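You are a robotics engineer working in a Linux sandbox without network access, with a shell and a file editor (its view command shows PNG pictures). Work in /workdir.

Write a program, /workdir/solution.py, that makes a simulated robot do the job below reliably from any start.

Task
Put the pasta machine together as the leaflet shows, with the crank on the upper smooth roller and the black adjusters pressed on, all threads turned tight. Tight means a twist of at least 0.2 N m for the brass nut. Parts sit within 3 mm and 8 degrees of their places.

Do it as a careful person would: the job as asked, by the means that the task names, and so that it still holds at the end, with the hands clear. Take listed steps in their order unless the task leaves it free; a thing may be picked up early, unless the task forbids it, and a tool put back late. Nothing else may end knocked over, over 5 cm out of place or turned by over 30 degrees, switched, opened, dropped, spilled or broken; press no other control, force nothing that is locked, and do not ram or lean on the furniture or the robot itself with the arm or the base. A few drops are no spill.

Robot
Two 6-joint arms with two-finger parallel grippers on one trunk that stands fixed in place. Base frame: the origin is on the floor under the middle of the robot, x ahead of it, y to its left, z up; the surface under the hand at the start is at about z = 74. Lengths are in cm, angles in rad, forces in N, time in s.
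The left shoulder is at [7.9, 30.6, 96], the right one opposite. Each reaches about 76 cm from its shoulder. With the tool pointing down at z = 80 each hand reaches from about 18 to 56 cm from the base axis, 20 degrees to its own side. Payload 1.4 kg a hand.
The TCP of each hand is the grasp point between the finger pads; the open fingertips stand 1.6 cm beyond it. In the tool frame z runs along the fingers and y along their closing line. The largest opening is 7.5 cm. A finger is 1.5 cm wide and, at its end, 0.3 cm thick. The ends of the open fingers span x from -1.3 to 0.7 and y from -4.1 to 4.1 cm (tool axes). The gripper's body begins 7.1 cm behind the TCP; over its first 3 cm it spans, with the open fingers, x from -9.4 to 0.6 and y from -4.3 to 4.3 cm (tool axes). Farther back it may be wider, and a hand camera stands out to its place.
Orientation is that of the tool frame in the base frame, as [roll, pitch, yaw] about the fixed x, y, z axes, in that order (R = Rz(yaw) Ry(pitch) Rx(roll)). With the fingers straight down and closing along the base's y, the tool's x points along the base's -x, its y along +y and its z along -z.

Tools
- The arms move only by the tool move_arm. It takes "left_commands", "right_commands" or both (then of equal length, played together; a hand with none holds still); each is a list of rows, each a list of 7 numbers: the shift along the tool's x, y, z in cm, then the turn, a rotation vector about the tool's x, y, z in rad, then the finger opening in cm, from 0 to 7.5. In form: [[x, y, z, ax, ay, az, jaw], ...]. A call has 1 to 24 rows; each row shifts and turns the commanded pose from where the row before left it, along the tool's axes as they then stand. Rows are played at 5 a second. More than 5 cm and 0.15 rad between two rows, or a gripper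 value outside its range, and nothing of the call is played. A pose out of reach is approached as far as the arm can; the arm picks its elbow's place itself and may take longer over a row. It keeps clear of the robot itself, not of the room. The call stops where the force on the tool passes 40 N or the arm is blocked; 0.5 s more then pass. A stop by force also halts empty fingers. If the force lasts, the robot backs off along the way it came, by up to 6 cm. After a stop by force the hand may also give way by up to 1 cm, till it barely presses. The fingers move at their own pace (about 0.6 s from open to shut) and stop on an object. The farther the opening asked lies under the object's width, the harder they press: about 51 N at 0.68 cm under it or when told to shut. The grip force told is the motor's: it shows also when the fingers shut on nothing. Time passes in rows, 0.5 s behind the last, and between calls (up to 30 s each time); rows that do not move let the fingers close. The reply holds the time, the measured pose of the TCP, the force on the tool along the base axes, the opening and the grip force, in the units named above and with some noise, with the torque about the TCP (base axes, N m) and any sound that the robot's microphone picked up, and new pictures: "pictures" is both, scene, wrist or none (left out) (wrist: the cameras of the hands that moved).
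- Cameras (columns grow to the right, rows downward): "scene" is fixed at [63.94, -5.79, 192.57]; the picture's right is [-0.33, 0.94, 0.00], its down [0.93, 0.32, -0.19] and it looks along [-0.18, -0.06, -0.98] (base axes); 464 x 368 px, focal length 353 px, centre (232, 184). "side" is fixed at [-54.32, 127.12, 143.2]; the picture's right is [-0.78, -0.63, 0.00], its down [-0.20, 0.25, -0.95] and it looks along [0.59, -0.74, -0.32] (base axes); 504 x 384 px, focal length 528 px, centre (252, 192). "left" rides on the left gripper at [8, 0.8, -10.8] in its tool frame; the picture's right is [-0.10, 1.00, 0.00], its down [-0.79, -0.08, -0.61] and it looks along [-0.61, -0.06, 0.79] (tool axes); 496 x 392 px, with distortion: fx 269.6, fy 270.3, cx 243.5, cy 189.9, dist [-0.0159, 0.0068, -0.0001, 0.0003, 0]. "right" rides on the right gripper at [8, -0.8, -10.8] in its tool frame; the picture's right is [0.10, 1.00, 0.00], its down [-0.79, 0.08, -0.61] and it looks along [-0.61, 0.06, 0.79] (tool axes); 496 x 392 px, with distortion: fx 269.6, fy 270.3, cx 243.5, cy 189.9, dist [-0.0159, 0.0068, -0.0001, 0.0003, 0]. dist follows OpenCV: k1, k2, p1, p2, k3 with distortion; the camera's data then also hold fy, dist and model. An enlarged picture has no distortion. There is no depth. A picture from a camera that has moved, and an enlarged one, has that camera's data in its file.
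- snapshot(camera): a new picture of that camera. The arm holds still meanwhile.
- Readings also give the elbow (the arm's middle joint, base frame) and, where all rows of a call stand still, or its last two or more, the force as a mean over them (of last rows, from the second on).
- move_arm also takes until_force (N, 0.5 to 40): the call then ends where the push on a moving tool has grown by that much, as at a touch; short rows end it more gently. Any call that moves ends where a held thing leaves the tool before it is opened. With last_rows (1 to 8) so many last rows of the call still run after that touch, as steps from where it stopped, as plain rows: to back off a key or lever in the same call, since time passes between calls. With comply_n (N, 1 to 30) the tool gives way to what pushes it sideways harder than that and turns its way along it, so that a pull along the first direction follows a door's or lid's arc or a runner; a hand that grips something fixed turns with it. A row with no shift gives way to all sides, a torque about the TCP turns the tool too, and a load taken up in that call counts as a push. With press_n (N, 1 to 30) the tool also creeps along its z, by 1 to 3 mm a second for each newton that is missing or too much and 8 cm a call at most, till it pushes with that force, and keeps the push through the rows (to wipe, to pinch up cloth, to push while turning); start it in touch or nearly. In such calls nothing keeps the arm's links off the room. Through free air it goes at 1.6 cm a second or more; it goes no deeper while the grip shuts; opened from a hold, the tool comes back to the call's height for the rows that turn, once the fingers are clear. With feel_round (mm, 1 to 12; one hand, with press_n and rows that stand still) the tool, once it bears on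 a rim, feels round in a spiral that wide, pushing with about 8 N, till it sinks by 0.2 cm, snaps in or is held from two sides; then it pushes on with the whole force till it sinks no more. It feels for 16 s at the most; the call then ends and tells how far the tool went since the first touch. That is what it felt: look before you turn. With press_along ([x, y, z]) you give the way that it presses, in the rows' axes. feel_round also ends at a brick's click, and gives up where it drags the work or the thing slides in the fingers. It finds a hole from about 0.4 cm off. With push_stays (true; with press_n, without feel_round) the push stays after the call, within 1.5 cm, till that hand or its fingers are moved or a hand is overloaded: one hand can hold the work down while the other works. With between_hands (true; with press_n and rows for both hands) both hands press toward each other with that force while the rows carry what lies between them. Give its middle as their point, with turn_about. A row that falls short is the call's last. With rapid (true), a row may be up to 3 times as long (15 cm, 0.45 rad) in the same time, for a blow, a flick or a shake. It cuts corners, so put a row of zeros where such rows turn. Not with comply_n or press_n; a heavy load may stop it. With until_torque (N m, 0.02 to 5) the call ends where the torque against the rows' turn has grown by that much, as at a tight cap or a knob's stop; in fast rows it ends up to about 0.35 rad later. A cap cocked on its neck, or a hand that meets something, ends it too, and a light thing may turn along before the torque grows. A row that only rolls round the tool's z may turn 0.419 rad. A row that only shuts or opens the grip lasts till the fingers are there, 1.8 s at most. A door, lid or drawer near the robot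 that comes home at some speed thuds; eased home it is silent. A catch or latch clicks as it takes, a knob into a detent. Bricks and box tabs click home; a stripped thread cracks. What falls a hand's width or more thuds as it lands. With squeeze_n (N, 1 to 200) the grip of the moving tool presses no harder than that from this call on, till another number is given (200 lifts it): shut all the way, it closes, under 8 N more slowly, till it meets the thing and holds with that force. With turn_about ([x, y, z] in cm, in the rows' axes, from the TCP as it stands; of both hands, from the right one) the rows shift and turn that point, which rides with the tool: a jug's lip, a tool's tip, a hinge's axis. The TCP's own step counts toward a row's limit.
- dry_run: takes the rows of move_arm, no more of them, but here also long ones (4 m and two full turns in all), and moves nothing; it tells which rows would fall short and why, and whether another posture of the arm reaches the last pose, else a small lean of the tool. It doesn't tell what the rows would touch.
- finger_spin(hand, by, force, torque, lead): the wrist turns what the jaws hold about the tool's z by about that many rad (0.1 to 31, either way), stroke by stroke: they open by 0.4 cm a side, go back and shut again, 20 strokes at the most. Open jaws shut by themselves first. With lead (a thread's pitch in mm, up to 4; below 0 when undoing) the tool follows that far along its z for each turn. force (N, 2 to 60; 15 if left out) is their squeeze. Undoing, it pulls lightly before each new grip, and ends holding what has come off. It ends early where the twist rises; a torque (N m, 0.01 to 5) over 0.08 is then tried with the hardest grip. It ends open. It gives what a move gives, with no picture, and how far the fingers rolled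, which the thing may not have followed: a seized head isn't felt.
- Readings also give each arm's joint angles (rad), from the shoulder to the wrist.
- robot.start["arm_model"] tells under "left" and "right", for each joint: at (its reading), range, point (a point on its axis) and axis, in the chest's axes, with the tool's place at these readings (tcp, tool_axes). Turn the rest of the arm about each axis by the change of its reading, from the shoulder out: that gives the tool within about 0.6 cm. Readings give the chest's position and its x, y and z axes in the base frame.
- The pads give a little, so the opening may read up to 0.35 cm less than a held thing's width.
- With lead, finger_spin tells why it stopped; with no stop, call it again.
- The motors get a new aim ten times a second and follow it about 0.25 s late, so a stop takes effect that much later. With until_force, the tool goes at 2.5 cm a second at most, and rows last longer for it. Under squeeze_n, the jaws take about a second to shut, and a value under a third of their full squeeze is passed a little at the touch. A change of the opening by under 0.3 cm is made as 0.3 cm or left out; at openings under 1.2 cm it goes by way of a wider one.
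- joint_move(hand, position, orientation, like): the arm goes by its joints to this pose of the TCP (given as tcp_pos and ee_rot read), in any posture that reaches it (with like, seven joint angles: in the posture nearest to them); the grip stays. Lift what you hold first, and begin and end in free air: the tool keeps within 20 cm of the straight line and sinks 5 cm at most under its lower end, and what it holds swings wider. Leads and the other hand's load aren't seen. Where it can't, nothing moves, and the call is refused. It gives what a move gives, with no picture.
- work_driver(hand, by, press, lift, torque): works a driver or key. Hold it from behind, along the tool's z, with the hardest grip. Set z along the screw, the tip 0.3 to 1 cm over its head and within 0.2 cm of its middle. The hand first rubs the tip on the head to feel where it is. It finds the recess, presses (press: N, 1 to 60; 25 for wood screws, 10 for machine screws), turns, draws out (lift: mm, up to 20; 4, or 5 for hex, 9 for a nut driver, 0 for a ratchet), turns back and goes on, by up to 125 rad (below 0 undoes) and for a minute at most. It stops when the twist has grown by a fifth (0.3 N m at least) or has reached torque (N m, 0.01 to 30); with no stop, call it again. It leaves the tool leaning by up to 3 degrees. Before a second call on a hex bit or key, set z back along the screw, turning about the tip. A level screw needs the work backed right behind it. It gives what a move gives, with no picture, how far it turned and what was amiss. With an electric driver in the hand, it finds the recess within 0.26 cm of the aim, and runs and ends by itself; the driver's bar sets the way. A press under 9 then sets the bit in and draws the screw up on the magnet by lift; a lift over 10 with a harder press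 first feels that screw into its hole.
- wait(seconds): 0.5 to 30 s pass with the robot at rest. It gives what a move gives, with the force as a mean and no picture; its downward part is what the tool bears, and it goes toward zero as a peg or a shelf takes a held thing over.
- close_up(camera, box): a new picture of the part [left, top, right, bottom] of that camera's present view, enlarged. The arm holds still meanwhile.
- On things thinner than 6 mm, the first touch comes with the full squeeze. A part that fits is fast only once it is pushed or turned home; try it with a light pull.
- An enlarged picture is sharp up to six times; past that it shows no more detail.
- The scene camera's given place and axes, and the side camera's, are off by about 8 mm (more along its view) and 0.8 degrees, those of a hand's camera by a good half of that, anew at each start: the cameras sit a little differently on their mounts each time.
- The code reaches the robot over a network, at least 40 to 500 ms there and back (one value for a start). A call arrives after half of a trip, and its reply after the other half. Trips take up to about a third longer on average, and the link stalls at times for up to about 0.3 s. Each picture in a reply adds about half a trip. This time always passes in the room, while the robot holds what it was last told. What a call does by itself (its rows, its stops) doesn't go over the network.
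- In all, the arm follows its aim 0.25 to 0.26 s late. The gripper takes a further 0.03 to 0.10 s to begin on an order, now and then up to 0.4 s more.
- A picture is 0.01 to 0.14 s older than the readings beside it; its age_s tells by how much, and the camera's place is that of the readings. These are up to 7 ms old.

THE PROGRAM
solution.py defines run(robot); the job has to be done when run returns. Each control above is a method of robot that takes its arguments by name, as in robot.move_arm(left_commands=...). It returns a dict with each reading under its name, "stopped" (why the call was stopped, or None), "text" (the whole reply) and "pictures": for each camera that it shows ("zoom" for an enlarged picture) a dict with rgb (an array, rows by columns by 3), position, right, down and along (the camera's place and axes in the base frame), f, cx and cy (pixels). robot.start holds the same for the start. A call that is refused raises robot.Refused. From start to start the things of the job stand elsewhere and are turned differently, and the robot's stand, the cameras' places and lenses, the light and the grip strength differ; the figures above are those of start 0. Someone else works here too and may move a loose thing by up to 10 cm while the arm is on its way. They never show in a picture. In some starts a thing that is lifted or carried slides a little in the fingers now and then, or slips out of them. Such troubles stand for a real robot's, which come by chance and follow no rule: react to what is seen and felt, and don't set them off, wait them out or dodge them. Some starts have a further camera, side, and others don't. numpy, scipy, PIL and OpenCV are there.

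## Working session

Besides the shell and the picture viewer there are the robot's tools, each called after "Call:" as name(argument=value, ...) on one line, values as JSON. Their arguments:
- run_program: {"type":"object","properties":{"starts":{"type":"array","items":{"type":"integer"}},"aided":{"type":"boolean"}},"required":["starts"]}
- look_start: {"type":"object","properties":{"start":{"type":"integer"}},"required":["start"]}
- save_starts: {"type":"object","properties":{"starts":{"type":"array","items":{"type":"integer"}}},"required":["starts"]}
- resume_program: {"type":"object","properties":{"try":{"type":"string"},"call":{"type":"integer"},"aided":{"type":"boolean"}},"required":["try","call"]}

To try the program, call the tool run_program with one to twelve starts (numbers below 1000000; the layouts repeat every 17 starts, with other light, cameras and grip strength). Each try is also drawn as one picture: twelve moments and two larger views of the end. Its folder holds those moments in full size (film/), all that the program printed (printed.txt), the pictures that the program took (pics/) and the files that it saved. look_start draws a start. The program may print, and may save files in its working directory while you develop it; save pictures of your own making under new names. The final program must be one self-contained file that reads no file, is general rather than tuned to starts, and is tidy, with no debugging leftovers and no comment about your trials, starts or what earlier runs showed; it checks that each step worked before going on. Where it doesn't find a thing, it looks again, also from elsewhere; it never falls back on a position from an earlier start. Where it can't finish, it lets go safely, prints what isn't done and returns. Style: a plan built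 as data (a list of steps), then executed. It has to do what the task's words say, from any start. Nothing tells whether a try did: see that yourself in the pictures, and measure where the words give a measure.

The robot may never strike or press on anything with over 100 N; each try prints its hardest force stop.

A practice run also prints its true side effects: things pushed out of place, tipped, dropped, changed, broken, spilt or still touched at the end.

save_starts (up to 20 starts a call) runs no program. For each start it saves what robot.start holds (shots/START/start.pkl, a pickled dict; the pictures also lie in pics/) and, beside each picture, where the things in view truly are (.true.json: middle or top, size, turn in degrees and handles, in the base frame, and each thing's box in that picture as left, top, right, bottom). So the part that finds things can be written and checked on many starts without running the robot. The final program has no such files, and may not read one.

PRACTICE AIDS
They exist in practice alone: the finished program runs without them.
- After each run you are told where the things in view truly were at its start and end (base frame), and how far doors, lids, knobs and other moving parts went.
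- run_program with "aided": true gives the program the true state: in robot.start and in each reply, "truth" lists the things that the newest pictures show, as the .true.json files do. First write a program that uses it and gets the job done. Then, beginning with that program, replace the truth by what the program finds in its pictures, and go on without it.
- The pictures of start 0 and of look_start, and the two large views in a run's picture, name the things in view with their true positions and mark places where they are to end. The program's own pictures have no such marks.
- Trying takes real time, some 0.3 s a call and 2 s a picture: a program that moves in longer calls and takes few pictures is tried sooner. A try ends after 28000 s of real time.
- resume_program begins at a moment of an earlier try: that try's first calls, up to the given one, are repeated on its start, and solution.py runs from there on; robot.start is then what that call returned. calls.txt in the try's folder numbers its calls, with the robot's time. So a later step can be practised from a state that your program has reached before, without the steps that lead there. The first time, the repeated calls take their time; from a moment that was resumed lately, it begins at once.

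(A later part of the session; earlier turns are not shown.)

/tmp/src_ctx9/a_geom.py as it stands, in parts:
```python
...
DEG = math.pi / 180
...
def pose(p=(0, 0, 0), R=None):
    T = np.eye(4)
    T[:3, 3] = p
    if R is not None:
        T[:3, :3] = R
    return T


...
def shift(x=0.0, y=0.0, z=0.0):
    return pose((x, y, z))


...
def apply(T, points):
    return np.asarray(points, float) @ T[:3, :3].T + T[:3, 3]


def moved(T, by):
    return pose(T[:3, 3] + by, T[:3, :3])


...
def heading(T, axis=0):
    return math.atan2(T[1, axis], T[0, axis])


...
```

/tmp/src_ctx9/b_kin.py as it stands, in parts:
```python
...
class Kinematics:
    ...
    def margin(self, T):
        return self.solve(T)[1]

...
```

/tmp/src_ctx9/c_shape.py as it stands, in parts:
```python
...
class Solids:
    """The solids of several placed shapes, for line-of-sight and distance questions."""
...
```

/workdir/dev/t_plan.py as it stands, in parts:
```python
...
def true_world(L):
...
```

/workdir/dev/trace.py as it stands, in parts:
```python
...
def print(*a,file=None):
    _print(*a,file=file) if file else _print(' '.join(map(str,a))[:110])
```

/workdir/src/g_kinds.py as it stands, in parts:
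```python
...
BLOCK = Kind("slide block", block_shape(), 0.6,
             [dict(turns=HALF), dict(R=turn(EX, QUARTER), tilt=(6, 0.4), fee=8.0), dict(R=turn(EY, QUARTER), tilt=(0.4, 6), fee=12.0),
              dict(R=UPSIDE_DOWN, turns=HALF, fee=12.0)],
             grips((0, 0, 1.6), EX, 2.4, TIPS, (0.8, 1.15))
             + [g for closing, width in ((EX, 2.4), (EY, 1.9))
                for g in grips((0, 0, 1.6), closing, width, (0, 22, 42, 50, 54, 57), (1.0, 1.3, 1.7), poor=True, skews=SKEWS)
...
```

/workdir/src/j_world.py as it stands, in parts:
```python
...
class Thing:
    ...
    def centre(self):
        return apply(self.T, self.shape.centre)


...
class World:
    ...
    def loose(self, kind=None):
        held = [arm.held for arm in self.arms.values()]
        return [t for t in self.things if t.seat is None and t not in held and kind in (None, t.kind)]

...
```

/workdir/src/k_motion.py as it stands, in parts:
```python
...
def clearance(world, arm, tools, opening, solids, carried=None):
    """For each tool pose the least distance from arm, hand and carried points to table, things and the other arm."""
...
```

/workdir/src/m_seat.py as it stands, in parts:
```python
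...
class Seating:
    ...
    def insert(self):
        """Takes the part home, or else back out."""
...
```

```bash
cd /workdir; cat src/k_motion.py src/b_kin.py
```

```text
# ---------------------------------------------------------------- moving about without touching anything

def clearance(world, arm, tools, opening, solids, carried=None):
    """For each tool pose the least distance from arm, hand and carried points to table, things and the other arm."""
    tools = np.reshape(tools, (-1, 4, 4))
    centres, radii = arm.balls(tools, opening)
    own = np.inf
    if carried is not None:
        points = carried @ tools[:, :3, :3].transpose(0, 2, 1) + tools[:, None, :3, 3]
        own = np.linalg.norm(points[:, :, None] - centres[:, None, radii == LINK_RADIUS][:, :, :5], axis=3).min((1, 2)) - LINK_RADIUS - 1
        centres, radii = np.concatenate([centres, points], 1), np.concatenate([radii, np.full(len(carried), 0.3)])
    right, left = world.sides
    room = np.minimum.reduce([centres[..., 2] - world.level, centres[..., 1] - right, left - centres[..., 1]]) - radii
    small = radii < 2
    for chosen, within in ((small, 4.5), (~small, 8.0)):
        points = centres[:, chosen].reshape(-1, 3)
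        distance = solids.distance(points, within).reshape(len(tools), -1) - radii[chosen]
        room[:, chosen] = np.minimum(room[:, chosen], distance)
    return np.minimum(room.min(1), own)


def arm_room(arm, tools):
    other = arm.partner
    mine, radii = arm.balls(tools, arm.width)
    theirs, sizes = other.balls(other.tool, other.width)
    a, b = radii > 1.1, sizes > 1.1
    apart = np.linalg.norm(mine[:, a, None] - theirs[0, b], axis=3) - radii[a, None] - sizes[b]
    return apart.min((1, 2))


def joint_path(arm, corners, pace=1.0):
    """Joint angles row by row along straight pieces, gentle at both ends."""
    dense = np.vstack([np.linspace(a, b, 12, endpoint=False) for a, b in zip(corners, corners[1:])] + [corners[-1]])
    poses = [arm.kin.forward(q) for q in dense]
    rows = np.cumsum([0] + [max(d / 3.6, a / 0.125, 1e-9) for d, a in map(gap, poses, poses[1:])]) / pace
    ease = np.array([0.25, 0.85])
    marks = np.concatenate([ease, np.linspace(0.85, rows[-1] - 0.85, math.ceil(rows[-1] - 1.7) + 1)[1:-1], rows[-1] - ease[::-1], rows[-1:]]) \
        if rows[-1] > 2.2 else rows[-1] * np.array([0.15, 0.5, 0.85, 1])
    return np.stack([np.interp(marks, rows, column) for column in dense.T], 1)


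def route(world, arm, goal, opening, inland=None):
    """Corners in joint space of a way to the goal that keeps clear of everything, or None.

    With inland, a held part stays that far inside the table's edge, or as far as it is at the ends of the way."""
    start, end = arm.q, arm.kin.solve(goal)[0][0]
    solids = world.obstacles()
    carried = apply(arm.grasp, arm.held.shape.outline) if arm.held else None
    room = lambda tools: np.minimum(clearance(world, arm, tools, opening, solids, carried), arm_room(arm, tools) - 2)
    ends = np.array([arm.tool, goal])
    slack = room(ends) - 0.25
    depth = lambda tools: world.inland((tools @ arm.grasp @ pose(arm.held.shape.centre))[:, :3, 3]).min()
    inland = inland and min(inland, depth(ends) - 1.5)

    def drawn_off(q, back, height):
        T = arm.kin.forward(q) @ shift(z=-back)
        straight, margin, _ = arm.kin.solve(np.array([moved(T, (0, 0, height)), T]))
        if margin[0] > 0.03 or margin[1] < 0:
            return np.clip(straight[0], *arm.kin.limits.T)
        return straight[1] - np.eye(6)[1] * height / max(30.0, np.linalg.norm(T[:2, 3] - arm.kin.root[:2]))

    def is_clear(a, b):
        count = 2 + int(np.abs(b - a) @ (50, 50, 40, 25, 20, 10) / 2.0)
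        tools = np.array([arm.kin.forward(q) for q in np.linspace(a, b, min(count, 45))])
        away = np.linalg.norm(tools[:, None, :3, 3] - ends[:, :3, 3], axis=2)
        return (inland is None or depth(tools) > inland) and (room(tools) >= np.minimum(2.0, (slack + 0.08 * away).min(1))).all()

    def ways_out(q):
        """Lists of corners that lead from an end of the way into open air, each with its length."""
        ways = []
        for back in (0, 3, 7):
            way = [q, drawn_off(q, back, 0)][:1 + bool(back)]
            if len(way) == 1 or is_clear(*way):
                ways.append((1.5 * back, way))
                for height in (4, 8, 13, 19, 26):
                    way = way + [drawn_off(q, back, height)]
                    if not is_clear(*way[-2:]):
                        break
                    ways.append((1.5 * back + height, way))
        return ways

    if is_clear(start, end):
        return [start, end]
    pairs = sorted(itertools.product(ways_out(start), ways_out(end)), key=lambda pair: pair[0][0] + pair[1][0])
    for (_, out), (_, back) in pairs[1:25] + pairs[25::5]:
        if is_clear(out[-1], back[-1]):
            return out + back[::-1]
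    middle = arm.kin.solve(tool_pose(arm.kin.root + ((36, 0, 6) if inland else (26, 0, 8)), 0, 0.3))[0][0]
    halves = []
    for q in (start, end):
        via = np.concatenate([q[:1], middle[1:]])
        halves.append(next((way + [via] for _, way in sorted(ways_out(q), key=lambda item: item[0]) if is_clear(way[-1], via)), None))
    return halves[0] + halves[1][::-1] if all(halves) and is_clear(halves[0][-1], halves[1][-1]) else None


def travel(world, arm, goal, opening=None, rest=1):
    """Takes the hand to a pose through free air; the other arm makes way if it has to."""
    opening = arm.jaw if opening is None else opening
    wide = arm.width if arm.held else max(opening, arm.width)
    steady(world, arm)
    find_way = lambda: arm.held and route(world, arm, goal, wide, 9.0) or route(world, arm, goal, wide)
    corners = find_way() if arm_room(arm, goal)[0] > 4 or is_parked(arm.partner) else None
    if corners is None and not is_parked(arm.partner):
        park(world, arm.partner)
        corners = find_way()
    arm.jaw = float(min(opening, WIDEST))
    go_along(world, arm, corners, rest)


def go_along(world, arm, corners, rest=1):
    if corners is None:
        raise Trouble(f"the {arm.hand} arm finds no free way")
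    arrived = arm.follow(joint_path(arm, corners), rest=rest)
    check_hold(world, arm)
    if not arrived:
        raise Trouble(f"the {arm.hand} arm was stopped on its way")
    steady(world, arm)


def steady(world, arm):
    """Gives an arm whose commanded pose is in doubt a known one, if it has room for that."""
    carried = apply(arm.grasp, arm.held.shape.outline) if arm.held else None
    if (arm.adrift or arm.calls > 16) and clearance(world, arm, arm.tool, arm.width, world.obstacles(), carried)[0] > 1.2:
        arm.anchor()
        check_hold(world, arm)


def parking_poses(arm):
    """Poses with the hand drawn in high beside its shoulder."""
    outward = -arm.kin.side
    places = ((0.2, 18), (0.7, 18), (-0.5, 18), (-1.0, 16), (-1.45, 15))
    return [tool_pose(arm.kin.root + (radius * math.cos(a), outward * radius * math.sin(a), 4), outward * a, 0.1) for a, radius in places]


def is_parked(arm):
    return gap(arm.tool, parking_poses(arm)[0])[0] < 3


def park(world, arm):
    if not is_parked(arm):
        steady(world, arm)
        go_along(world, arm, route(world, arm, parking_poses(arm)[0], arm.width))


def clear_the_view(world, unseen):
    """Parks both arms where they hide least from the scene camera, above all of what is unseen; gives what they hide."""
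    view = world.expected_view()
    weight = (world.work_area(view) & ~world.work_area(view, 22)) * (1 + 20 * unseen)
    for arm in world.arms.values():
        poses = parking_poses(arm)
        hidden = [(world.arm_mask(view, [(arm, T)]) * weight).sum() + 30 * k for k, T in enumerate(poses)]
        travel(world, arm, poses[np.argmin(hidden + 1e9 * (arm_room(arm, np.array(poses)) < 8))])
    return world.arm_mask(view, [(arm, arm.tool) for arm in world.arms.values()])


def viewing_poses(world, arm, target, count, near=20, far=36):
    """Random tool poses, well clear of everything, from which the hand's camera sees the target."""
    random = np.random.default_rng(int(arm.reply["time"]))
    sight, tools = arm.mount[:3, :3] @ unit((0, -0.3, 1)), []
    towards = math.atan2(*(target - arm.kin.root)[1::-1])
    for _ in range(count):
        R = tool_pose((0, 0, 0), towards + random.uniform(-1.7, 1.7), random.uniform(-0.7, 0.9), random.uniform(-0.7, 0.7))[:3, :3]
        if (R @ sight)[2] < -0.5:
            tools.append(pose(target - random.uniform(near, far) * R @ sight - R @ arm.mount[:3, 3], R))
    tools = np.array(tools)
    q, margin, _ = arm.kin.solve(tools)
    tools = tools[(margin > 0.15) & (np.abs(q[:, 4] - QUARTER) < 1.0) & (tools[:, 2, 3] > world.level + 14)]
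    return tools[np.minimum(clearance(world, arm, tools, arm.width, world.obstacles()), arm_room(arm, tools) - 3) > 2.9] if len(tools) else tools


def look_at_machine(world, arm):
    """Places the machine by a picture of a hand's camera, or else of the scene's."""
    border = 1.0 + 3 * world.calibration.doubt(arm) if arm else 8.0
    return world.sight_machine(arm, world.close_up(arm, apply(world.machine, BASE.shape.corners), border))


def confirm_machine(world, arm):
    if not look_at_machine(world, arm):
        raise Trouble("the machine is not where it was")


def look_from_elsewhere(world, arm, target):
    """Takes the hand to a nearby pose from which its camera has a free view of a point from another side."""
    tools = viewing_poses(world, arm, target, 400, 16, 26)
    eyes = (tools @ arm.mount)[:, :3, 3]
    sides = np.array([unit(eye - target) @ unit(arm.camera[:3, 3] - target) for eye in eyes])
    costs = np.abs(arm.kin.solve(tools)[0] - arm.q).max(1) + 3 * (sides > 0.9) - 2 * (eyes[:, 2] - target[2]) / 20
    travel(world, arm, tools[costs.argmin()], rest=2)


def calibrate(world, arm, looks):
    """Looks at the machine from the poses that tell most about the arm's errors."""
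    calibration = world.calibration
    park(world, arm.partner)
    tools = list(viewing_poses(world, arm, apply(world.machine, (-1.8, 0, 3)), 500))
    good = 0
    for _ in range(2 * looks):
        def worth(T):
            q = arm.kin.solve(T)[0][0]
            rows = calibration.hand_rows(arm.hand, arm.kin, q, arm.kin.holding_torque(q), T @ arm.mount)
            return np.linalg.slogdet(calibration.expect(rows) + spread(0.05, 0.1))[1] - 0.5 * np.abs(q - arm.q).max()
        if good == looks or not tools:
            break
        travel(world, arm, tools.pop(int(np.argmax([worth(T) for T in tools]))), rest=2)
        good += look_at_machine(world, arm)
    if good < looks - 1:
        raise Trouble(f"the {arm.hand} hand's camera does not make out the machine")
# ---------------------------------------------------------------- arm kinematics

class Kinematics:
    """Closed-form model of one arm: swivel, shoulder, elbow, wrist pitch, wrist roll, tool spin."""

    UPPER, FORE, FORE_BEND = 26.4, math.hypot(24.5, 6.0), math.atan2(24.5, 6.0)
    OUTSET, NECK, REACH, CRANK, STRAIGHTEST = 2.0, 7.4, 16.63, 4.4, 0.4
    HOME = np.diag([-1.0, 1.0, -1.0])

    def __init__(self, start, hand):
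        model = start["arm_model"][hand]
        chest = np.array(start["chest position"], float)
        self.root = np.array([model["point"][0][0], model["point"][0][1], model["point"][1][2]]) + chest
        self.side = -1.0 if hand == "left" else 1.0
        self.limits = np.array([model["range"][i] for i in (0, 1, 3, 4, 5, 6)])
        self.least = np.where(np.arange(6) == 2, self.STRAIGHTEST, self.limits[:, 0])

    def solve(self, T):
        """Joint angles (n, 6), the margin to the nearest limit in rad, and elbow and wrist points."""
        T = np.asarray(T).reshape(-1, 4, 4)
        R = T[:, :3, :3]
        centre = T[:, :3, 3] - self.REACH * R[:, :, 2] - self.CRANK * R[:, :, 0] - self.root
        swivel = np.arctan2(centre[:, 1], centre[:, 0])
        c, s = np.cos(swivel)[:, None], np.sin(swivel)[:, None]
        B = R @ self.HOME
        M0, M1, M2 = c * B[:, 0] + s * B[:, 1], c * B[:, 1] - s * B[:, 0], B[:, 2]
        pitch = np.arctan2(M0[:, 2], M2[:, 2])
        roll = -np.arcsin(np.clip(M1[:, 2], -1, 1))
        spin = np.arctan2(M1[:, 0], M1[:, 1])
        r = np.hypot(centre[:, 0], centre[:, 1]) - self.OUTSET + self.NECK * np.sin(pitch)
        z = centre[:, 2] + self.NECK * np.cos(pitch)
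        span = np.hypot(r, z)
        cos = (span ** 2 - self.UPPER ** 2 - self.FORE ** 2) / (2 * self.UPPER * self.FORE)
        bend = np.arccos(np.clip(cos, -1, 1))
        shoulder = np.arctan2(r, z) - np.arctan2(self.FORE * np.sin(bend), self.UPPER + self.FORE * np.cos(bend))
        elbow = bend - self.FORE_BEND + math.pi / 2
        q = np.stack([self.side * swivel, shoulder, elbow, pitch - shoulder - elbow + math.pi,
                      math.pi / 2 - self.side * roll, -self.side * spin], 1)
        margin = np.minimum(q - self.limits[:, 0], self.limits[:, 1] - q).min(1)
        margin = np.minimum(margin, np.where(cos < 1, bend - 0.25, -0.25 - (span - self.UPPER - self.FORE) / 10))
        out = np.concatenate([c, s, 0 * c], 1)
        joint = lambda radius, height: self.root + (radius[:, None] + self.OUTSET) * out + height[:, None] * EZ
        points = np.stack([joint(self.UPPER * np.sin(shoulder), self.UPPER * np.cos(shoulder)), joint(r, z),
                           centre + self.root], 1)
        return q, margin, points

    def margin(self, T):
        return self.solve(T)[1]

    def chain(self, q):
        """The tool's pose, and a point on each joint's axis and the axis."""
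        pitch = q[1] + q[2] + q[3] - math.pi
        fore = q[1] + q[2] - math.pi / 2 + self.FORE_BEND
        swivel = rot(EZ * self.side * q[0])
        out, across = swivel[:, 0], swivel[:, 1]
        shoulder = self.root + self.OUTSET * out
        elbow = shoulder + self.UPPER * (math.sin(q[1]) * out + math.cos(q[1]) * EZ)
        wrist = elbow + self.FORE * (math.sin(fore) * out + math.cos(fore) * EZ)
        neck = swivel @ rot(EY * pitch)
        centre = wrist - self.NECK * neck[:, 2]
        R = neck @ rot(EX * self.side * (math.pi / 2 - q[4])) @ rot(-EZ * self.side * q[5]) @ self.HOME
        axes = np.array([self.side * EZ, across, across, across, -self.side * neck[:, 0], self.side * R[:, 2]])
        T = pose(centre + self.REACH * R[:, 2] + self.CRANK * R[:, 0], R)
        return T, np.array([self.root, shoulder, elbow, wrist, centre, centre]), axes

    def forward(self, q):
        return self.chain(q)[0]

    def jacobian(self, q, point):
        """Shift of a point that rides on the tool, and the turn, per rad of each joint (6 x 6)."""
        _, origins, axes = self.chain(q)
        return np.vstack([np.cross(axes, point - origins).T, axes.T])

    def holding_torque(self, q):
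        """What the motors give to carry the arm's own weight, in N m."""
        T, origins, axes = self.chain(q)
        masses = ((1, 1.2, (origins[1] + origins[2]) / 2), (2, 0.85, (origins[2] + origins[3]) / 2), (3, 0.45, origins[3]),
                  (4, 0.4, origins[4]), (5, 0.7, apply(T, (-self.CRANK, 0, -10))))
        return sum((np.arange(6) <= link) * np.cross(axes, at - origins)[:, 2] * mass * 0.0981 for link, mass, at in masses)


def read_pose(reply, hand):
    return pose(reply[hand + "_tcp_pos"], Rotation.from_euler("xyz", reply[hand + "_ee_rot"]).as_matrix())


def read_joints(reply, hand):
    return np.array(reply[hand + "_joint angles"], float)[[0, 1, 3, 4, 5, 6]]
```

```bash
cd /workdir; cat src/i_arm.py
```

```text
# ---------------------------------------------------------------- the arms

FIN_Z = (-4.8, -4.0, -3.0, -2.0, -1.0, 0.0, 1.6)
FIN_BACK = (-8.6, -6.4, -4.9, -3.8, -2.9, -2.0, -0.6)
FIN_THICK = (2.9, 2.4, 1.9, 1.35, 0.85, 0.5, 0.3)
FIN_FRONT, WIDEST, LINK_RADIUS = 0.65, 7.5, 4.8


def finger_balls():
    """Balls (x, y, z, radius) that fill one finger, with its inner face at y = 0."""
    balls = []
    for z in (1.45, 0.95, 0.35, -0.35, -1.15, -2.05, -3.05, -4.2):
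        radius = np.interp(z, FIN_Z, FIN_THICK) / 2
        front, back = FIN_FRONT - radius, np.interp(z, FIN_Z, FIN_BACK) + radius
        balls += [(x, radius, z, radius) for x in np.linspace(back, front, 1 + math.ceil((front - back) / max(0.6, 1.5 * radius)))]
    return np.array(balls)


FINGER = finger_balls()
PALM = np.array([(x, y, -7.2, 1.45) for x in np.linspace(-8.3, -0.6, 5) for y in np.linspace(-3.2, 3.2, 4)]
                + [(-4.4, 0, -10.5, 3.3), (-4.4, 0, -13.5, 3.4), (-4.4, 0, -16.6, 3.9)] + [(x, 0, -12.3, 1.0) for x in (0, 2, 4, 6)])
WRIST = Shape().block((-8.6, -0.2), (-4.2, 4.2), (-26, -8.3)).block((-0.2, 10), (-2, 2), (-13.6, -10.4)).finish()


def hand_shape(opening):
    """The gripper as it hides things from its own camera."""
    s = Shape().block((-9.4, 0.6), (-4.4, 4.4), (-8.3, -6.1))
    levels = (1.7, 0.8, 0.0, -1.0, -2.0, -3.0, -4.0, -6.2)
    for front, rear in zip(levels, levels[1:]):
        for side in (-1, 1):
            across = side * (opening / 2 - 0.08), side * (opening / 2 + np.interp(rear, FIN_Z, FIN_THICK) + 0.1)
            s.block((np.interp(rear, FIN_Z, FIN_BACK), FIN_FRONT + 0.1), across, (rear, front))
    return s.finish()


class Friction:
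    """Learns how far each joint's command has to lead it, from the lead that is left when the joint stops."""

    LOCAL = np.array([1.5, 2.5, 2.5, 2.5, 2.0, 2.0]) * 1e-3

    def __init__(self):
        base, per_load = np.array([6, 9, 8, 19, 15, 14]) * 1e-3, np.array([0, 1.7, 1.6, 4, 4, 0]) * 1e-3
        self.terms = np.stack([base, per_load, *np.zeros((3, 6))], 1)
        self.P = np.array([np.diag(np.square([0.3 * b, 0.3 * p, 0.5 * p, l, l])) for b, p, l in zip(base, per_load, self.LOCAL)])
        self.posture = np.zeros(6)

    @staticmethod
    def features(way, torque):
        return np.stack([way, way * np.abs(torque), torque, way, np.ones(6)], 1)

    def lead(self, way, torque):
        return (self.terms * self.features(way, torque)).sum(1)

    def learn(self, q, way, torque, lead):
        keep = np.ones(5)
        keep[3:] = math.exp(-0.03 - np.linalg.norm(q - self.posture) / 0.6)
        self.posture, self.terms = q, self.terms * keep
        self.P = self.P * np.outer(keep, keep) + np.eye(5) * (1 - keep ** 2) * self.LOCAL[:, None, None] ** 2
        surprise = lead - self.lead(way, torque)
        for j, row in enumerate(self.features(way, torque)):
            if way[j]:
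                pull = self.P[j] @ row
                total = row @ pull + 0.8e-3 ** 2
                total = max(total, surprise[j] ** 2 / 16)
                self.terms[j] += pull * surprise[j] / total
                self.P[j] -= np.outer(pull, pull) / total


class Arm:
    """One arm: where it truly is, and commands that take it to true poses in spite of friction."""

    def __init__(self, robot, hand, calibration):
        self.robot, self.hand, self.calibration = robot, hand, calibration
        self.kin, self.friction = Kinematics(robot.start, hand), Friction()
        self.command = read_pose(robot.start, hand)
        self.lens = robot.start["pictures"][hand]
        self.stated_mount = inv(self.command) @ camera_pose(self.lens)
        self.jaw, self.load, self.adrift, self.calls, self.heard = WIDEST, 0.0, True, 0, ""
        self.held, self.hold, self.gripped, self.partner = None, None, None, None
        self.note(robot.start)

    def note(self, reply):
        """Takes in the readings of a reply; pose and joint readings together are steadier than either."""
        q, T = read_joints(reply, self.hand), read_pose(reply, self.hand)
        weights = np.repeat([1 / 0.01, 1 / 1e-3], 3)
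        J = self.kin.jacobian(q, T[:3, 3]) * weights[:, None]
        self.read = q + np.linalg.solve(J.T @ J + np.eye(6) / 0.4e-3 ** 2, J.T @ (weights * offset_of(T, self.kin.forward(q))))
        self.width, self.reply = reply[self.hand + "_grip_width"], reply
        self.aim = self.kin.solve(self.command)[0][0]
        self.torque = self.kin.holding_torque(self.read) + STIFFNESS * (self.aim - self.read)

    @property
    def q(self):
        return self.read + self.calibration.error(self.hand, self.torque)

    @property
    def tool(self):
        return self.kin.forward(self.q)

    @property
    def mount(self):
        return self.calibration.mount(self.hand, self.stated_mount)

    @property
    def camera(self):
        return self.tool @ self.mount

    @property
    def grasp(self):
        """The held thing's pose in the tool frame."""
        return self.mount @ self.hold

    def solids(self):
        """Shapes and poses of the hand, its wrist and what it holds."""
        held = [(self.held.shape, self.tool @ self.grasp)] if self.held else []
        return [(hand_shape(self.width), self.tool), (WRIST, self.tool)] + held

    def hand_balls(self, opening):
        right = FINGER + (0, opening / 2, 0, 0)
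        return np.vstack([right, right * (1, -1, 1, 1), PALM, (8.5, self.stated_mount[1, 3], -11.8, 1.55)])

    def lowest(self, tools, openings):
        """The height of the hand's lowest point at each of these tool poses."""
        balls = self.hand_balls(0)
        heights = tools[:, 2, :3] @ balls[:, :3].T - balls[:, 3]
        fingers = heights[:, :2 * len(FINGER)].min(1) - np.abs(tools[:, 2, 1]) * openings / 2
        return tools[:, 2, 3] + np.minimum(fingers, heights[:, 2 * len(FINGER):].min(1))

    def balls(self, tools, opening):
        """Centres (n, balls, 3) and radii of the balls that fill hand and arm at these tool poses."""
        tools, own = np.reshape(tools, (-1, 4, 4)), self.hand_balls(opening)
        elbow, wrist, centre = np.moveaxis(self.kin.solve(tools)[2], 1, 0)
        links = [a + s * (b - a) for a, b in ((self.kin.root + 0 * elbow, elbow), (elbow, wrist)) for s in np.linspace(0.2, 1, 5)]
        links = np.stack(links + [(wrist + centre) / 2], 1)
        hand = own[:, :3] @ tools[:, :3, :3].transpose(0, 2, 1) + tools[:, None, :3, 3]
        return np.concatenate([hand, links], 1), np.concatenate([own[:, 3], np.full(links.shape[1], LINK_RADIUS)])

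    def torque_for(self, q, force, point=None):
        """Joint torques with which the hand pushes with this force (N) at a point of the tool frame."""
        at = apply(self.kin.forward(q), (0, 0, 0) if point is None else point)
        return self.kin.jacobian(q, at)[:3].T @ force / 100

    def aims(self, path, force=(0, 0, 0), point=None):
        """Commanded joint angles that make the true ones follow a path, and the way each joint is last driven."""
        stuck, way, aims = self.q, np.zeros(6), []
        for q in path:
            driven = np.abs(q - stuck) > 0.0008
            way = np.where(driven, np.sign(q - stuck), way)
            stuck = np.where(driven, q, stuck)
            own = self.kin.holding_torque(q)
            extra = self.torque_for(q, EZ * self.load) + self.torque_for(q, np.array(force, float), point)
            lead = self.friction.lead(way, own + extra) + extra / STIFFNESS
            aims.append(stuck - self.calibration.error(self.hand, own + STIFFNESS * lead) + lead)
        return aims, way

    def rows(self, aims):
        """Rows that lead the commanded pose through these joint angles."""
        rows = []
        for q in aims:
            start, goal = self.command, self.kin.forward(np.clip(q, self.kin.least, self.kin.limits[:, 1]))
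            distance, angle = gap(start, goal)
            count = math.ceil(max(distance / 4.9, angle / 0.147, 1e-6))
            for k in range(count):
                after = between(start, goal, (k + 1) / count)
                step = inv(self.command) @ after
                rows.append([*step[:3, 3].tolist(), *rotvec(step).tolist(), self.jaw])
                self.command = after
        return rows

    def still(self, count):
        return [[0, 0, 0, 0, 0, 0, self.jaw]] * count

    def halted(self, reply):
        """After a stop the commands of both arms start afresh at about the read poses."""
        for arm in (self, self.partner):
            arm.command, arm.adrift = read_pose(reply, arm.hand), True
            arm.note(reply)

    def play(self, rows, **options):
        for first in range(0, len(rows), 24):
            reply = self.robot.move_arm(**{self.hand + "_commands": rows[first:first + 24]}, **options)
            self.heard, self.calls = self.heard + str(reply.get("heard", "")), self.calls + 1
            if reply["stopped"]:
                trace("stopped", self.hand, reply["stopped"])
                self.halted(reply)
                if "left the tool" in reply["stopped"]:
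                    self.note(self.robot.wait(seconds=1.0))
                return False
            self.adrift |= "out of reach" in reply["text"]
        self.note(reply)
        return True

    def anchor(self):
        """Sets the commanded pose, which creeps off its reckoning over many calls, to a known one; needs free air."""
        here = self.kin.forward(self.read)
        for T in (self.command, here)[int(gap(self.command, here)[0] > 3):]:
            try:
                reply = self.robot.joint_move(hand=self.hand, position=T[:3, 3].tolist(),
                                              orientation=Rotation.from_matrix(T[:3, :3]).as_euler("xyz").tolist())
            except self.robot.Refused:
                continue
            self.command, self.adrift, self.calls = T, False, 0
            return self.note(reply)

    def follow(self, path, free=True, rest=1, force=(0, 0, 0), point=None):
        """Moves along true joint angles; in free air the outcome teaches the friction model."""
        aims, way = self.aims(path, force, point)
        before = self.q
        done = self.play(self.rows(aims) + self.still(rest))
        if done and free and not self.adrift:
            extra = self.torque_for(self.read, EZ * self.load)
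            own = self.kin.holding_torque(self.read) + extra
            lead = self.aim - self.read - extra / STIFFNESS
            record("friction", self.hand, self.read, way, own, lead, self.friction.lead(way, own), self.q - before, path[-1] - self.q, len(path), rest)
            self.friction.learn(self.read, way, own, lead)
        return done

    def line(self, goal, step, start=None):
        start = self.tool if start is None else start
        distance, angle = gap(start, goal)
        count = math.ceil(max(distance, 25 * angle, 0.01) / step)
        shares = np.arange(1, count + 1) / count
        if count > 1:
            shares = np.concatenate([[0.25 / count], shares[:-1], [1 - 0.3 / count, 1]])
        return list(self.kin.solve(np.array([between(start, goal, s) for s in shares]))[0])

    def glide(self, goal, step=1.5, **options):
        return self.follow(self.line(goal, step), **options)

    def miss(self, goal, point=(0, 0, 0)):
        """From a point of the tool frame to where it would be at the goal."""
        return apply(goal, point) - apply(self.tool, point)

    def reach(self, goal, tolerance, point=(0, 0, 0), tries=3, step=1.0):
        """Glides to a pose through free air, and again while a point of the tool misses its place by too much."""
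        for _ in range(tries):
            if not self.glide(goal, step):
                raise Trouble(f"the {self.hand} hand met something")
            record("reach", self.hand, self.miss(goal, point))
            if np.linalg.norm(self.miss(goal, point)) < tolerance:
                break

    def relax(self):
        """Brings the command back to where the arm is, so that it presses on nothing."""
        self.play(self.rows([(self.aim + self.read) / 2, self.read]))

    def grip(self, opening, **options):
        self.jaw = float(np.clip(opening, 0, WIDEST))
        return self.play(self.still(2), **options)


def play_together(rows):
    """Plays rows for both arms at once."""
    length = max(map(len, rows.values())) + 2
    rows = {arm: own + arm.still(length - len(own)) for arm, own in rows.items()}
    leader = next(iter(rows))
    for first in range(0, length, 24):
        reply = leader.robot.move_arm(**{arm.hand + "_commands": own[first:first + 24] for arm, own in rows.items()})
        if reply["stopped"]:
            return leader.halted(reply)
    for arm in rows:
        arm.note(reply)
```

```bash
cd /workdir/dev; cat > /tmp/t14.py <<'E'
import sys; sys.path.insert(0,'/workdir/dev')
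from t_plan import *
for L in (14,13):
  w=true_world(L)
  t=max(w.loose(BLOCK),key=lambda t:t.centre[0]); print(t.centre,heading(t.T)/DEG)
  sol=Solids([(o.shape,o.T) for o in w.loose() if o is not t and 'rack' in o.kind.name])
  for arm in w.arms.values():
    if np.linalg.norm(t.centre[:2]-arm.kin.root[:2])>73: continue
    rad=math.atan2(*(t.centre-arm.kin.root)[1::-1])/DEG
    print(arm.hand,'radial',rad)
    for pitch,back in ((57,1.7),(57,1.3),(54,1.7),(54,1.3),(50,1.7)):
      row=[]
      for az in range(-24,25,4):
        a=(rad+az)*DEG
        z=np.array([math.cos(a)*math.sin(pitch*DEG),math.sin(a)*math.sin(pitch*DEG),-math.cos(pitch*DEG)]); y=np.array([-math.sin(a),math.cos(a),0])
        T=pose(apply(t.T,(0,0,1.6))-back*z,np.array([np.cross(y,z),y,z]).T)
        m=min(arm.kin.margin(T)[0],arm.kin.margin(moved(T,(0,0,2.5)))[0]); r=min(clearance(w,arm,T@shift(z=-b),3.4,sol)[0] for b in (0,2,4.5))
        row.append('%5.2f/%5.2f'%(m,r))
      print(pitch,back,' '.join(row))
E
python3 /tmp/t14.py; sed -n 1,114p ../src/d_parts.py
```

```text
[77.4   28.9   74.955] 139.0
left radial -0.882514678862152
57 1.7 -0.28/ 0.27 -0.07/ 0.27  0.06/ 0.27  0.13/-0.03  0.17/-0.49  0.19/-1.55  0.20/-1.74  0.19/-1.21  0.17/-0.01  0.13/ 0.27  0.06/ 0.27 -0.07/ 0.27 -0.28/ 0.27
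57 1.3 -0.31/ 0.06 -0.26/ 0.06 -0.04/ 0.06  0.05/ 0.02  0.10/-0.47  0.13/-1.37  0.14/-1.77  0.13/-1.13  0.10/ 0.04  0.05/ 0.06 -0.04/ 0.06 -0.26/ 0.06 -0.31/ 0.06
54 1.7 -0.36/ 1.11 -0.32/ 1.11 -0.28/ 1.03 -0.19/ 0.66 -0.06/-0.45 -0.01/-1.56  0.00/-1.86 -0.01/-0.80 -0.06/ 0.20 -0.19/ 1.11 -0.28/ 1.11 -0.32/ 1.11 -0.36/ 1.11
54 1.3 -0.39/ 0.87 -0.35/ 0.87 -0.31/ 0.87 -0.28/ 0.64 -0.26/-0.40 -0.18/-1.26 -0.14/-1.67 -0.18/-0.82 -0.26/ 0.16 -0.28/ 0.87 -0.31/ 0.87 -0.35/ 0.87 -0.39/ 0.87
50 1.7 -0.49/ 1.23 -0.45/ 1.23 -0.41/ 1.23 -0.38/ 0.78 -0.36/-0.21 -0.35/-0.79 -0.35/-0.80 -0.35/-0.47 -0.36/ 0.45 -0.38/ 1.23 -0.41/ 1.23 -0.45/ 1.23 -0.49/ 1.23
[73.2   -5.1   74.955] 149.0
right radial 20.32868963406807
57 1.7 -0.30/ 0.27 -0.26/ 0.27 -0.02/ 0.27  0.07/ 0.27  0.12/ 0.27  0.15/ 0.27  0.16/ 0.27  0.15/ 0.27  0.12/ 0.27  0.07/ 0.27 -0.02/ 0.27 -0.26/ 0.27 -0.30/ 0.27
57 1.3 -0.33/ 0.06 -0.29/ 0.06 -0.19/ 0.06 -0.03/ 0.06  0.04/ 0.06  0.07/ 0.06  0.08/ 0.06  0.07/ 0.06  0.04/ 0.06 -0.03/ 0.06 -0.19/ 0.06 -0.29/ 0.06 -0.33/ 0.06
54 1.7 -0.39/ 1.11 -0.34/ 1.11 -0.30/ 1.11 -0.27/ 1.11 -0.25/ 1.11 -0.12/ 1.11 -0.10/ 1.11 -0.12/ 1.11 -0.25/ 1.11 -0.27/ 1.11 -0.30/ 1.11 -0.34/ 1.11 -0.39/ 1.11
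54 1.3 -0.42/ 0.87 -0.37/ 0.87 -0.33/ 0.87 -0.31/ 0.87 -0.28/ 0.87 -0.27/ 0.87 -0.27/ 0.87 -0.27/ 0.87 -0.28/ 0.87 -0.31/ 0.87 -0.33/ 0.87 -0.37/ 0.87 -0.42/ 0.87
50 1.7 -0.52/ 1.23 -0.47/ 1.23 -0.44/ 1.23 -0.41/ 1.23 -0.39/ 1.23 -0.37/ 1.23 -0.37/ 1.23 -0.37/ 1.23 -0.39/ 1.23 -0.41/ 1.23 -0.44/ 1.23 -0.47/ 1.23 -0.52/ 1.23
# ---------------------------------------------------------------- the parts of the kit

def base_shape(plate=1.2, ease=0.08, rod=8.3, rod_r=0.39, rod_top=13.2, gauge=1.03, ridge=1.82, half=0.24, length=6.0,
               outer=-13.2, end_y=6.16, end_a=-13.46, end_b=-9.76, label_x=4.5, label_a=-7.14, label_b=-5.34):
    """Origin on the table midway between the rods; x toward the crank, y toward the smooth rollers."""
    s = Shape(0.3).box((-14 + ease, 10.4 - ease), (-7.5 + ease, 7.5 - ease), (ease, plate - ease), sides=False, soft=True)
    s.prism(2, [(-label_x, label_a), (label_x, label_a), (label_x, label_b), (-label_x, label_b)], plate, plate, (False, True), False)
    rails = [((outer - half, outer + half), (-length, length))]
    for side in (-1, 1):
        s.rod(2, (side * rod, 0), plate, rod_top, rod_r, (False, False)).hole(2, (side * rod, 0), rod_top, rod_r - 0.08)
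        rails.append(((end_a, end_b), (side * end_y - half, side * end_y + half)))
        rails += [((side * rod + off - half, side * rod + off + half), (-length, length)) for off in (-gauge, gauge)]
    for x, y in rails:
        s.box(x, y, (plate, ridge), caps=(False, True), sides=False)
    return s.tint(STEEL, (-11.5, -6, -2, 2, 6), (-4, 0, 6.5), plate).finish()


def frame_shape(thick=0.7, wide=6.6, tall=9.6, slot=3.5, gapw=0.65, floor=3.7, pin=5.7, pin_r=0.3, pin_top=10.2, bore=0.44):
    """Origin at the middle of the lower edge; x across the plate."""
    outline = [(-wide, 0), (wide, 0), (wide, tall)]
    for y in (slot, -slot):
        outline += [(y + gapw, tall), (y + gapw, floor), (y - gapw, floor), (y - gapw, tall)]
    s = Shape(0.2).prism(0, outline + [(-wide, tall)], -thick, thick).hole(2, (0, 0), tall, bore)
    s.block((-thick, thick), (-wide, wide), (0, floor)).block((-thick, thick), (gapw - slot, slot - gapw), (0, tall))
    for side in (-1, 1):
        s.block((-thick, thick), (side * (slot + gapw), side * wide), (0, tall))
        s.rod(2, (0, side * pin), tall, pin_top, pin_r, (False, True))
    return s.tint(RED, 0, (-5, -1.8, 1.8, 5), (3, 6, 9)).finish()


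def roller_shape(ribbed, body=7.5, radius=1.25, bevel=0.2, axle=0.58, tip=11.2, gear_a=-10.08, gear_b=-9.25, gear_r=1.3):
    """Origin at the middle of the drum; x toward the plain end."""
    s = Shape(0.2).rod(0, (0, 0), -body, body, radius, bevel=bevel)
    s.rod(0, (0, 0), body, tip, axle, (False, True)).rod(0, (0, 0), gear_b, -body, axle, (False, False))
    s.rod(0, (0, 0), gear_a, gear_b, gear_r, (False, False), False).hole(0, (0, 0), gear_a, axle - 0.04, -1)
    for level, sign in ((gear_a + 0.08, -1), (gear_b, 1)):
        s.circle(0, (0, 0), level, gear_r - 0.1, (0, sign), (1, 0.5 * sign), soft=True)
    s.tint(BRASS if ribbed else STEEL, (-6, -3.6, -1.2, 1.2, 3.6, 6), (-0.4, 0.4)).tint(STEEL, (-8.3, 8.5, 10))
    return s.tint(BLACK, -9.7, (-0.7, 0, 0.7), (-0.5, 0.5)).finish()


def block_shape(long=1.2, inner=0.73, waist=0.6, wide=0.94, tall=1.91, under=1.0, foot=0.71):
    """Origin under the middle; x across the frame that it straddles."""
    half = [(long, -wide), (long, wide), (inner, wide), (inner, waist)]
    half += [(-x, y) for x, y in half[:1:-1]]
    outline = half + [(-x, -y) for x, y in half]
    s = Shape(0.08).prism(2, outline, under, tall, (False, True), False)
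    s.box((-foot, foot), (-waist, waist), (0, under), caps=(True, False)).block((-long, long), (-waist, waist), (under, tall))
    for side in (-1, 1):
        x = sorted((side * inner, side * long))
        s.box(x, (-wide, wide), (under, tall), caps=(False, False))
        s.line((side * long, -wide, under), (side * long, wide, under), side * EX, -EZ)
    return s.tint(WHITE, (-0.8, 0, 0.8), (-0.3, 0.3), tall).finish()


def bar_shape(wide=0.785, long=6.58, low=0.02, thick=1.18, pin=3.5, pin_r=0.33, pin_top=2.17, bore=0.43, eye=5.7, eye_r=0.35):
    """Origin under the middle hole; the adjuster's pin stands toward +y."""
    s = Shape(0.12).box((-wide, wide), (-long, long), (low, thick)).rod(2, (0, pin), thick, pin_top, pin_r, (False, True))
    for y, radius in ((-eye, eye_r), (0, bore), (eye, eye_r)):
        s.hole(2, (0, y), thick, radius).hole(2, (0, y), 0, radius, -1)
    return s.tint(STEEL, (-0.3, 0.3), (-4.6, -3, -1.3, 1.3, 2.5, 4.6), 0.9).finish()


def nut_shape(neck=0.8, neck_r=0.8, radius=1.22, tall=1.9, bore=0.42):
    s = Shape(0.08).rod(2, (0, 0), 0, neck, neck_r, (True, False)).rod(2, (0, 0), neck, tall, radius)
    return s.hole(2, (0, 0), tall, bore).hole(2, (0, 0), 0, bore, -1).tint(BRASS, (-0.6, 0.6), (-0.6, 0.6), 1.5).finish()


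def guard_shape(deep=1.6, wide=5.8, tall=9.0, wall=0.3, grip_a=-1.32, grip_b=-0.38, grip_y=2.5, top=10.8):
    """Origin under the middle; open toward +x."""
    s = Shape(0.2).prism(2, [(-deep, -wide), (deep, -wide), (deep, wide), (-deep, wide)], 0, tall, (False, True))
    s.line((-deep, -wide, 0), (-deep, wide, 0), -EX, -EX)
    s.block((-deep, wall - deep), (-wide, wide), (0, tall)).block((-deep, deep), (-wide, wide), (tall - wall, tall))
    for side in (-1, 1):
        s.block((-deep, deep), (side * (wide - wall), side * wide), (0, tall))
        s.line((-deep, side * wide, 0), (deep, side * wide, 0), side * EY, side * EY)
    return s.box((grip_a, grip_b), (-grip_y, grip_y), (tall, top)).tint(RED, -1.4, (-5, 0, 5), (2, 5)).tint(RED, (-1, 1), (-5, 0, 5), 8.8).finish()


def adjuster_shape(stem=2.0, stem_r=0.75, radius=1.15, tall=3.4):
    """Origin at the mouth of the socket; z toward the knob."""
    s = Shape(0.08).rod(2, (0, 0), 0, stem, stem_r, (True, False)).rod(2, (0, 0), stem, tall, radius)
    return s.tint(BLACK, 0, 0, (0.4, 1.2)).tint(BLACK, (-0.5, 0.5), (-0.5, 0.5), 2.8).finish()


def crank_shape(hub=3.2, hub_r=0.95, bore=0.65, seam=2.1, arm=2.7, arm_w=0.6, throw=5.5, over=6.25, grip_r=1.0, end=8.0):
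    """Origin at the mouth of the socket; x along the axle, the arm toward -z."""
    s = Shape(0.12).rod(0, (0, 0), 0, hub, hub_r).hole(0, (0, 0), 0, bore, -1).circle(0, (0, 0), seam, hub_r, (1, 0))
    s.box((arm, hub), (-arm_w, arm_w), (-over, -0.8))
    s.tint(STEEL, (0.6, 1.6, 2.6)).tint(STEEL, 2.95, 0, (-2, -4)).tint(WOOD, (4, 5.5, 7), 0, -throw)
    return s.rod(0, (0, -throw), hub, end, grip_r, bevel=0.2).finish()


def roller_rack_shape(inner=7.7, outer=9.05, long=11.25, floor=0.6, wall=2.0, lug=3.0):
    s = Shape(0.3).block((-inner, inner), (-long, long), (0, floor))
    for side in (-1, 1):
        x = sorted((side * inner, side * outer))
        s.box(x, (-long, long), (0, wall), sides=False, soft=True).line((-inner, side * long, floor), (inner, side * long, floor), EZ, side * EY)
        for y in (-9.75, -3.25, 3.25, 9.75):
            s.block(x, (y - 1.4, y - 0.65), (wall, lug)).block(x, (y + 0.65, y + 1.4), (wall, lug))
    return s.tint(WOOD, (-8.4, -4, 4, 8.4), (-6.5, 0, 6.5), 1).finish()


def frame_rack_shape(wide=6.5, long=6.25, floor=0.8, rib=1.6):
    s = Shape(0.3).box((-wide, wide), (-long, long), (0, floor), sides=False, soft=True)
    for x in (-4.55, -2.45, 2.45, 4.55):
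        s.block((x - 0.25, x + 0.25), (-long, long), (floor, rib))
    return s.tint(WOOD, (-5.7, -1, 1, 5.7), (-5, 0, 5), floor).finish()


def bar_rack_shape(wide=5.0, inner=3.6, outer=4.8, tall=1.2, web=0.8, web_top=0.6):
    s = Shape(0.2).box((-web, web), (-inner, inner), (0, web_top), caps=(False, True), sides=False)
    s.box((-wide, wide), (-outer, -inner), (0, tall)).box((-wide, wide), (inner, outer), (0, tall))
    return s.tint(WOOD, (-4, -2, 0, 2, 4), (-4.2, 4.2), 1).tint(WOOD, 0, (-2, 0, 2), 0.5).finish()
```

```bash
cd /workdir; grep -n "slack\|OPEN\|width +" /tmp/src_ctx9/g_kinds.py /tmp/src_ctx9/l_plan.py /tmp/src_ctx9/m_handle.py | cut -c1-220
```

```text
/tmp/src_ctx9/g_kinds.py:8:    def __init__(self, shape, R=np.eye(4), turns=2 * math.pi, lift=0.0, slack=0.08, tilt=(0.4, 0.4), fee=0.0):
/tmp/src_ctx9/g_kinds.py:10:        self.T, self.turns, self.slack, self.tilt, self.fee = moved(self.down, (0, 0, lift)), turns, slack, tilt, fee
/tmp/src_ctx9/g_kinds.py:13:        return spread((sideways, sideways, self.slack), (*self.tilt, yaw), T @ inv(self.T))
/tmp/src_ctx9/g_kinds.py:21:        self.slack = 0.8 if poor else 1.3
/tmp/src_ctx9/g_kinds.py:60:             [dict(turns=HALF, lift=0.7, slack=0.3, tilt=(0.7, 1.5), fee=20.0), dict(R=turn(EY, QUARTER), tilt=(3, 3), slack=0.3, fee=12.0)],
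/tmp/src_ctx9/g_kinds.py:62:RIBBED, SMOOTH = (Kind(name + " roller", roller_shape(name == "ribbed"), 1.0, [dict(lift=0.8, slack=0.7, tilt=(0.1, 2))],
/tmp/src_ctx9/g_kinds.py:74:           [dict(lift=0.6, slack=0.7, tilt=(8, 3)), dict(R=turn(EY, QUARTER), fee=12.0), dict(R=turn(EY, -QUARTER), fee=12.0),
/tmp/src_ctx9/l_plan.py:19:        self.openings = np.array([g.width + (RELEASE if final else g.slack) for g in self.grips])
/tmp/src_ctx9/m_handle.py:19:    jaws = [width + 0.25, width - 0.2, 0.0, 0.0] if width > 1.2 else [0.0, 0.0]
/tmp/src_ctx9/m_handle.py:27:    travel(world, arm, planned @ shift(z=-STAND_OFF), grip.width + grip.slack, rest=2)
/tmp/src_ctx9/m_handle.py:35:    room = clearance(world, arm, tool, grip.width + grip.slack, world.obstacles([thing]))[0]
/tmp/src_ctx9/m_handle.py:44:    if arm.width < max(0.25, 0.6 * grip.width - 0.2) or arm.width > grip.width + 1.0:
/tmp/src_ctx9/m_handle.py:45:        let_go(world, arm, grip.width + grip.slack + 0.5)
/tmp/src_ctx9/m_handle.py:99:    let_go(world, arm, arm.width + 1.0)
```

```bash
cd /workdir; ls runs | grep -E "start(13|30|47|14|31|48)$"; for r in runs/039_start47; do grep -nE "TROUBLE|LOST|pick .* slide block|STEP fit .*block|put slide" $r/log.txt | cut -c1-170 | head -30; done; cat dev/trace.py
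```

```text
012_start30
012_start31
039_start47
039_start48
040_start48
74:c131 p48 t246 TROUBLE the side frame slipped out of the fingers 
129:c191 p71 t339 TROUBLE the machine is not where it was 
154:c223 p86 t389 TROUBLE the side frame is not where it was 
172:c243 p99 t440 TROUBLE the side frame is not where it was 
188:c259 p111 t479 TROUBLE no side frame is in sight 
206:c278 p123 t500 TROUBLE no side frame is in sight 
import pickle, sys, os, traceback
np.set_printoptions(precision=2,suppress=True,linewidth=200)
cv2.setNumThreads(1)
_LOG=open('log.txt','w',buffering=1); _REC=open('rec.pkl','wb'); _T0=time.time(); _N=[0,0,0.0]
def trace(*a): print('c%d p%d t%.0f'%tuple(_N),*a,file=_LOG)
def record(*a): pickle.dump(a,_REC); _REC.flush()
class Counted:
    def __init__(s,r): s.r=r; s.start=r.start; s.Refused=r.Refused
    def __getattr__(s,n):
        def call(**k):
            _N[0]+=1; out=getattr(s.r,n)(**k); _N[1]+=bool(out.get('pictures')); _N[2]=out.get('time',_N[2])
            odd=[l for l in out.get('text','').split('\n') if l and not l.startswith(('time','left_','right_','chest','stops so','left joints','right joints','picture','zoom','camera'))]
            if odd and n!='close_up' and n!='snapshot': trace('TEXT',odd,repr(out.get('heard')))
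            return out
        return call
def _names():
    d={id(v):k for k,v in globals().items() if isinstance(v,(type,Kind,Shape)) and getattr(v,'__module__',__name__)==__name__}
    d.update({id(v.shape):k+'.shape' for k,v in globals().items() if isinstance(v,Kind)}); d.update({id(s):'SEATS[%d]'%k for k,s in enumerate(SEATS)}); return d
def checkpoint(world,tag):
    if isinstance(tag,list): world._done=tag; tag=len(tag)
    names=_names()
    class P(pickle.Pickler):
        def persistent_id(s,o): return 'ROBOT' if o is world.robot else names.get(id(o))
        def reducer_override(s,o):
            return (getattr,(type(o),'__new__')) if False else NotImplemented
    with open('state_%d.pkl'%_N[0],'wb') as f: P(f,protocol=1).dump(world)
    trace('CHECKPOINT',tag,'real %.0f cpu %.0f'%(time.time()-_T0,time.process_time()))
def restore(robot,f):
    class U(pickle.Unpickler):
        def persistent_load(s,n): return robot if n=='ROBOT' else eval(n)
    return U(open(f,'rb')).load()
_run=run
def main(robot): _run(robot)
def resume(robot,f):
    world=restore(robot,f); plan=make_plan(); carry_out(world,plan,{plan[k] for k in world._done})
def run(robot):
    try: main(Counted(robot))
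    except Exception: trace(traceback.format_exc()); print('CRASH')
    import resource; trace('END real %.0f cpu %.0f rss %d'%(time.time()-_T0,time.process_time(),resource.getrusage(0).ru_maxrss/1024))
def snap(tag,view,bodies):
    os.makedirs('ov',exist_ok=True); im=view.rgb[:,:,::-1].copy(); bl=Solids((b.shape,b.T) for b in bodies)
    for b in bodies:
        if b.matched:
            e=view.visible(b.shape,b.T,bl,250)
            for p in view.project(apply(b.T,e[:,:3])): cv2.circle(im,(int(p[0]*8),int(p[1]*8)),5,(255,255,0),-1,cv2.LINE_AA,3)
    cv2.imwrite('ov/%04d_%s.jpg'%(_N[0],tag.replace(' ','_')),im)
    names=_names()
    pickle.dump(dict(rgb=cv2.imencode('.jpg',view.rgb,[cv2.IMWRITE_JPEG_QUALITY,96,cv2.IMWRITE_JPEG_SAMPLING_FACTOR,cv2.IMWRITE_JPEG_SAMPLING_FACTOR_444])[1],f=view.f,c=view.c,size=view.size,T=view.T,
        bodies=[(names.get(id(b.shape)) or b.shape.solid_list,b.T,b.matched) for b in bodies]),open('ov/%04d_%s.pkl'%(_N[0],tag.replace(' ','_')),'wb'))
def record_view(v):
    w=copy.copy(v); w.maps={}; w.paints=None; d=dict(w.__dict__); d['rgb']=cv2.imencode('.jpg',v.rgb,[cv2.IMWRITE_JPEG_QUALITY,97,cv2.IMWRITE_JPEG_SAMPLING_FACTOR,cv2.IMWRITE_JPEG_SAMPLING_FACTOR_444])[1]
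    pickle.dump(d,open('view_%d.pkl'%_N[0],'wb'))
_print=print
def print(*a,file=None):
    _print(*a,file=file) if file else _print(' '.join(map(str,a))[:110])
```

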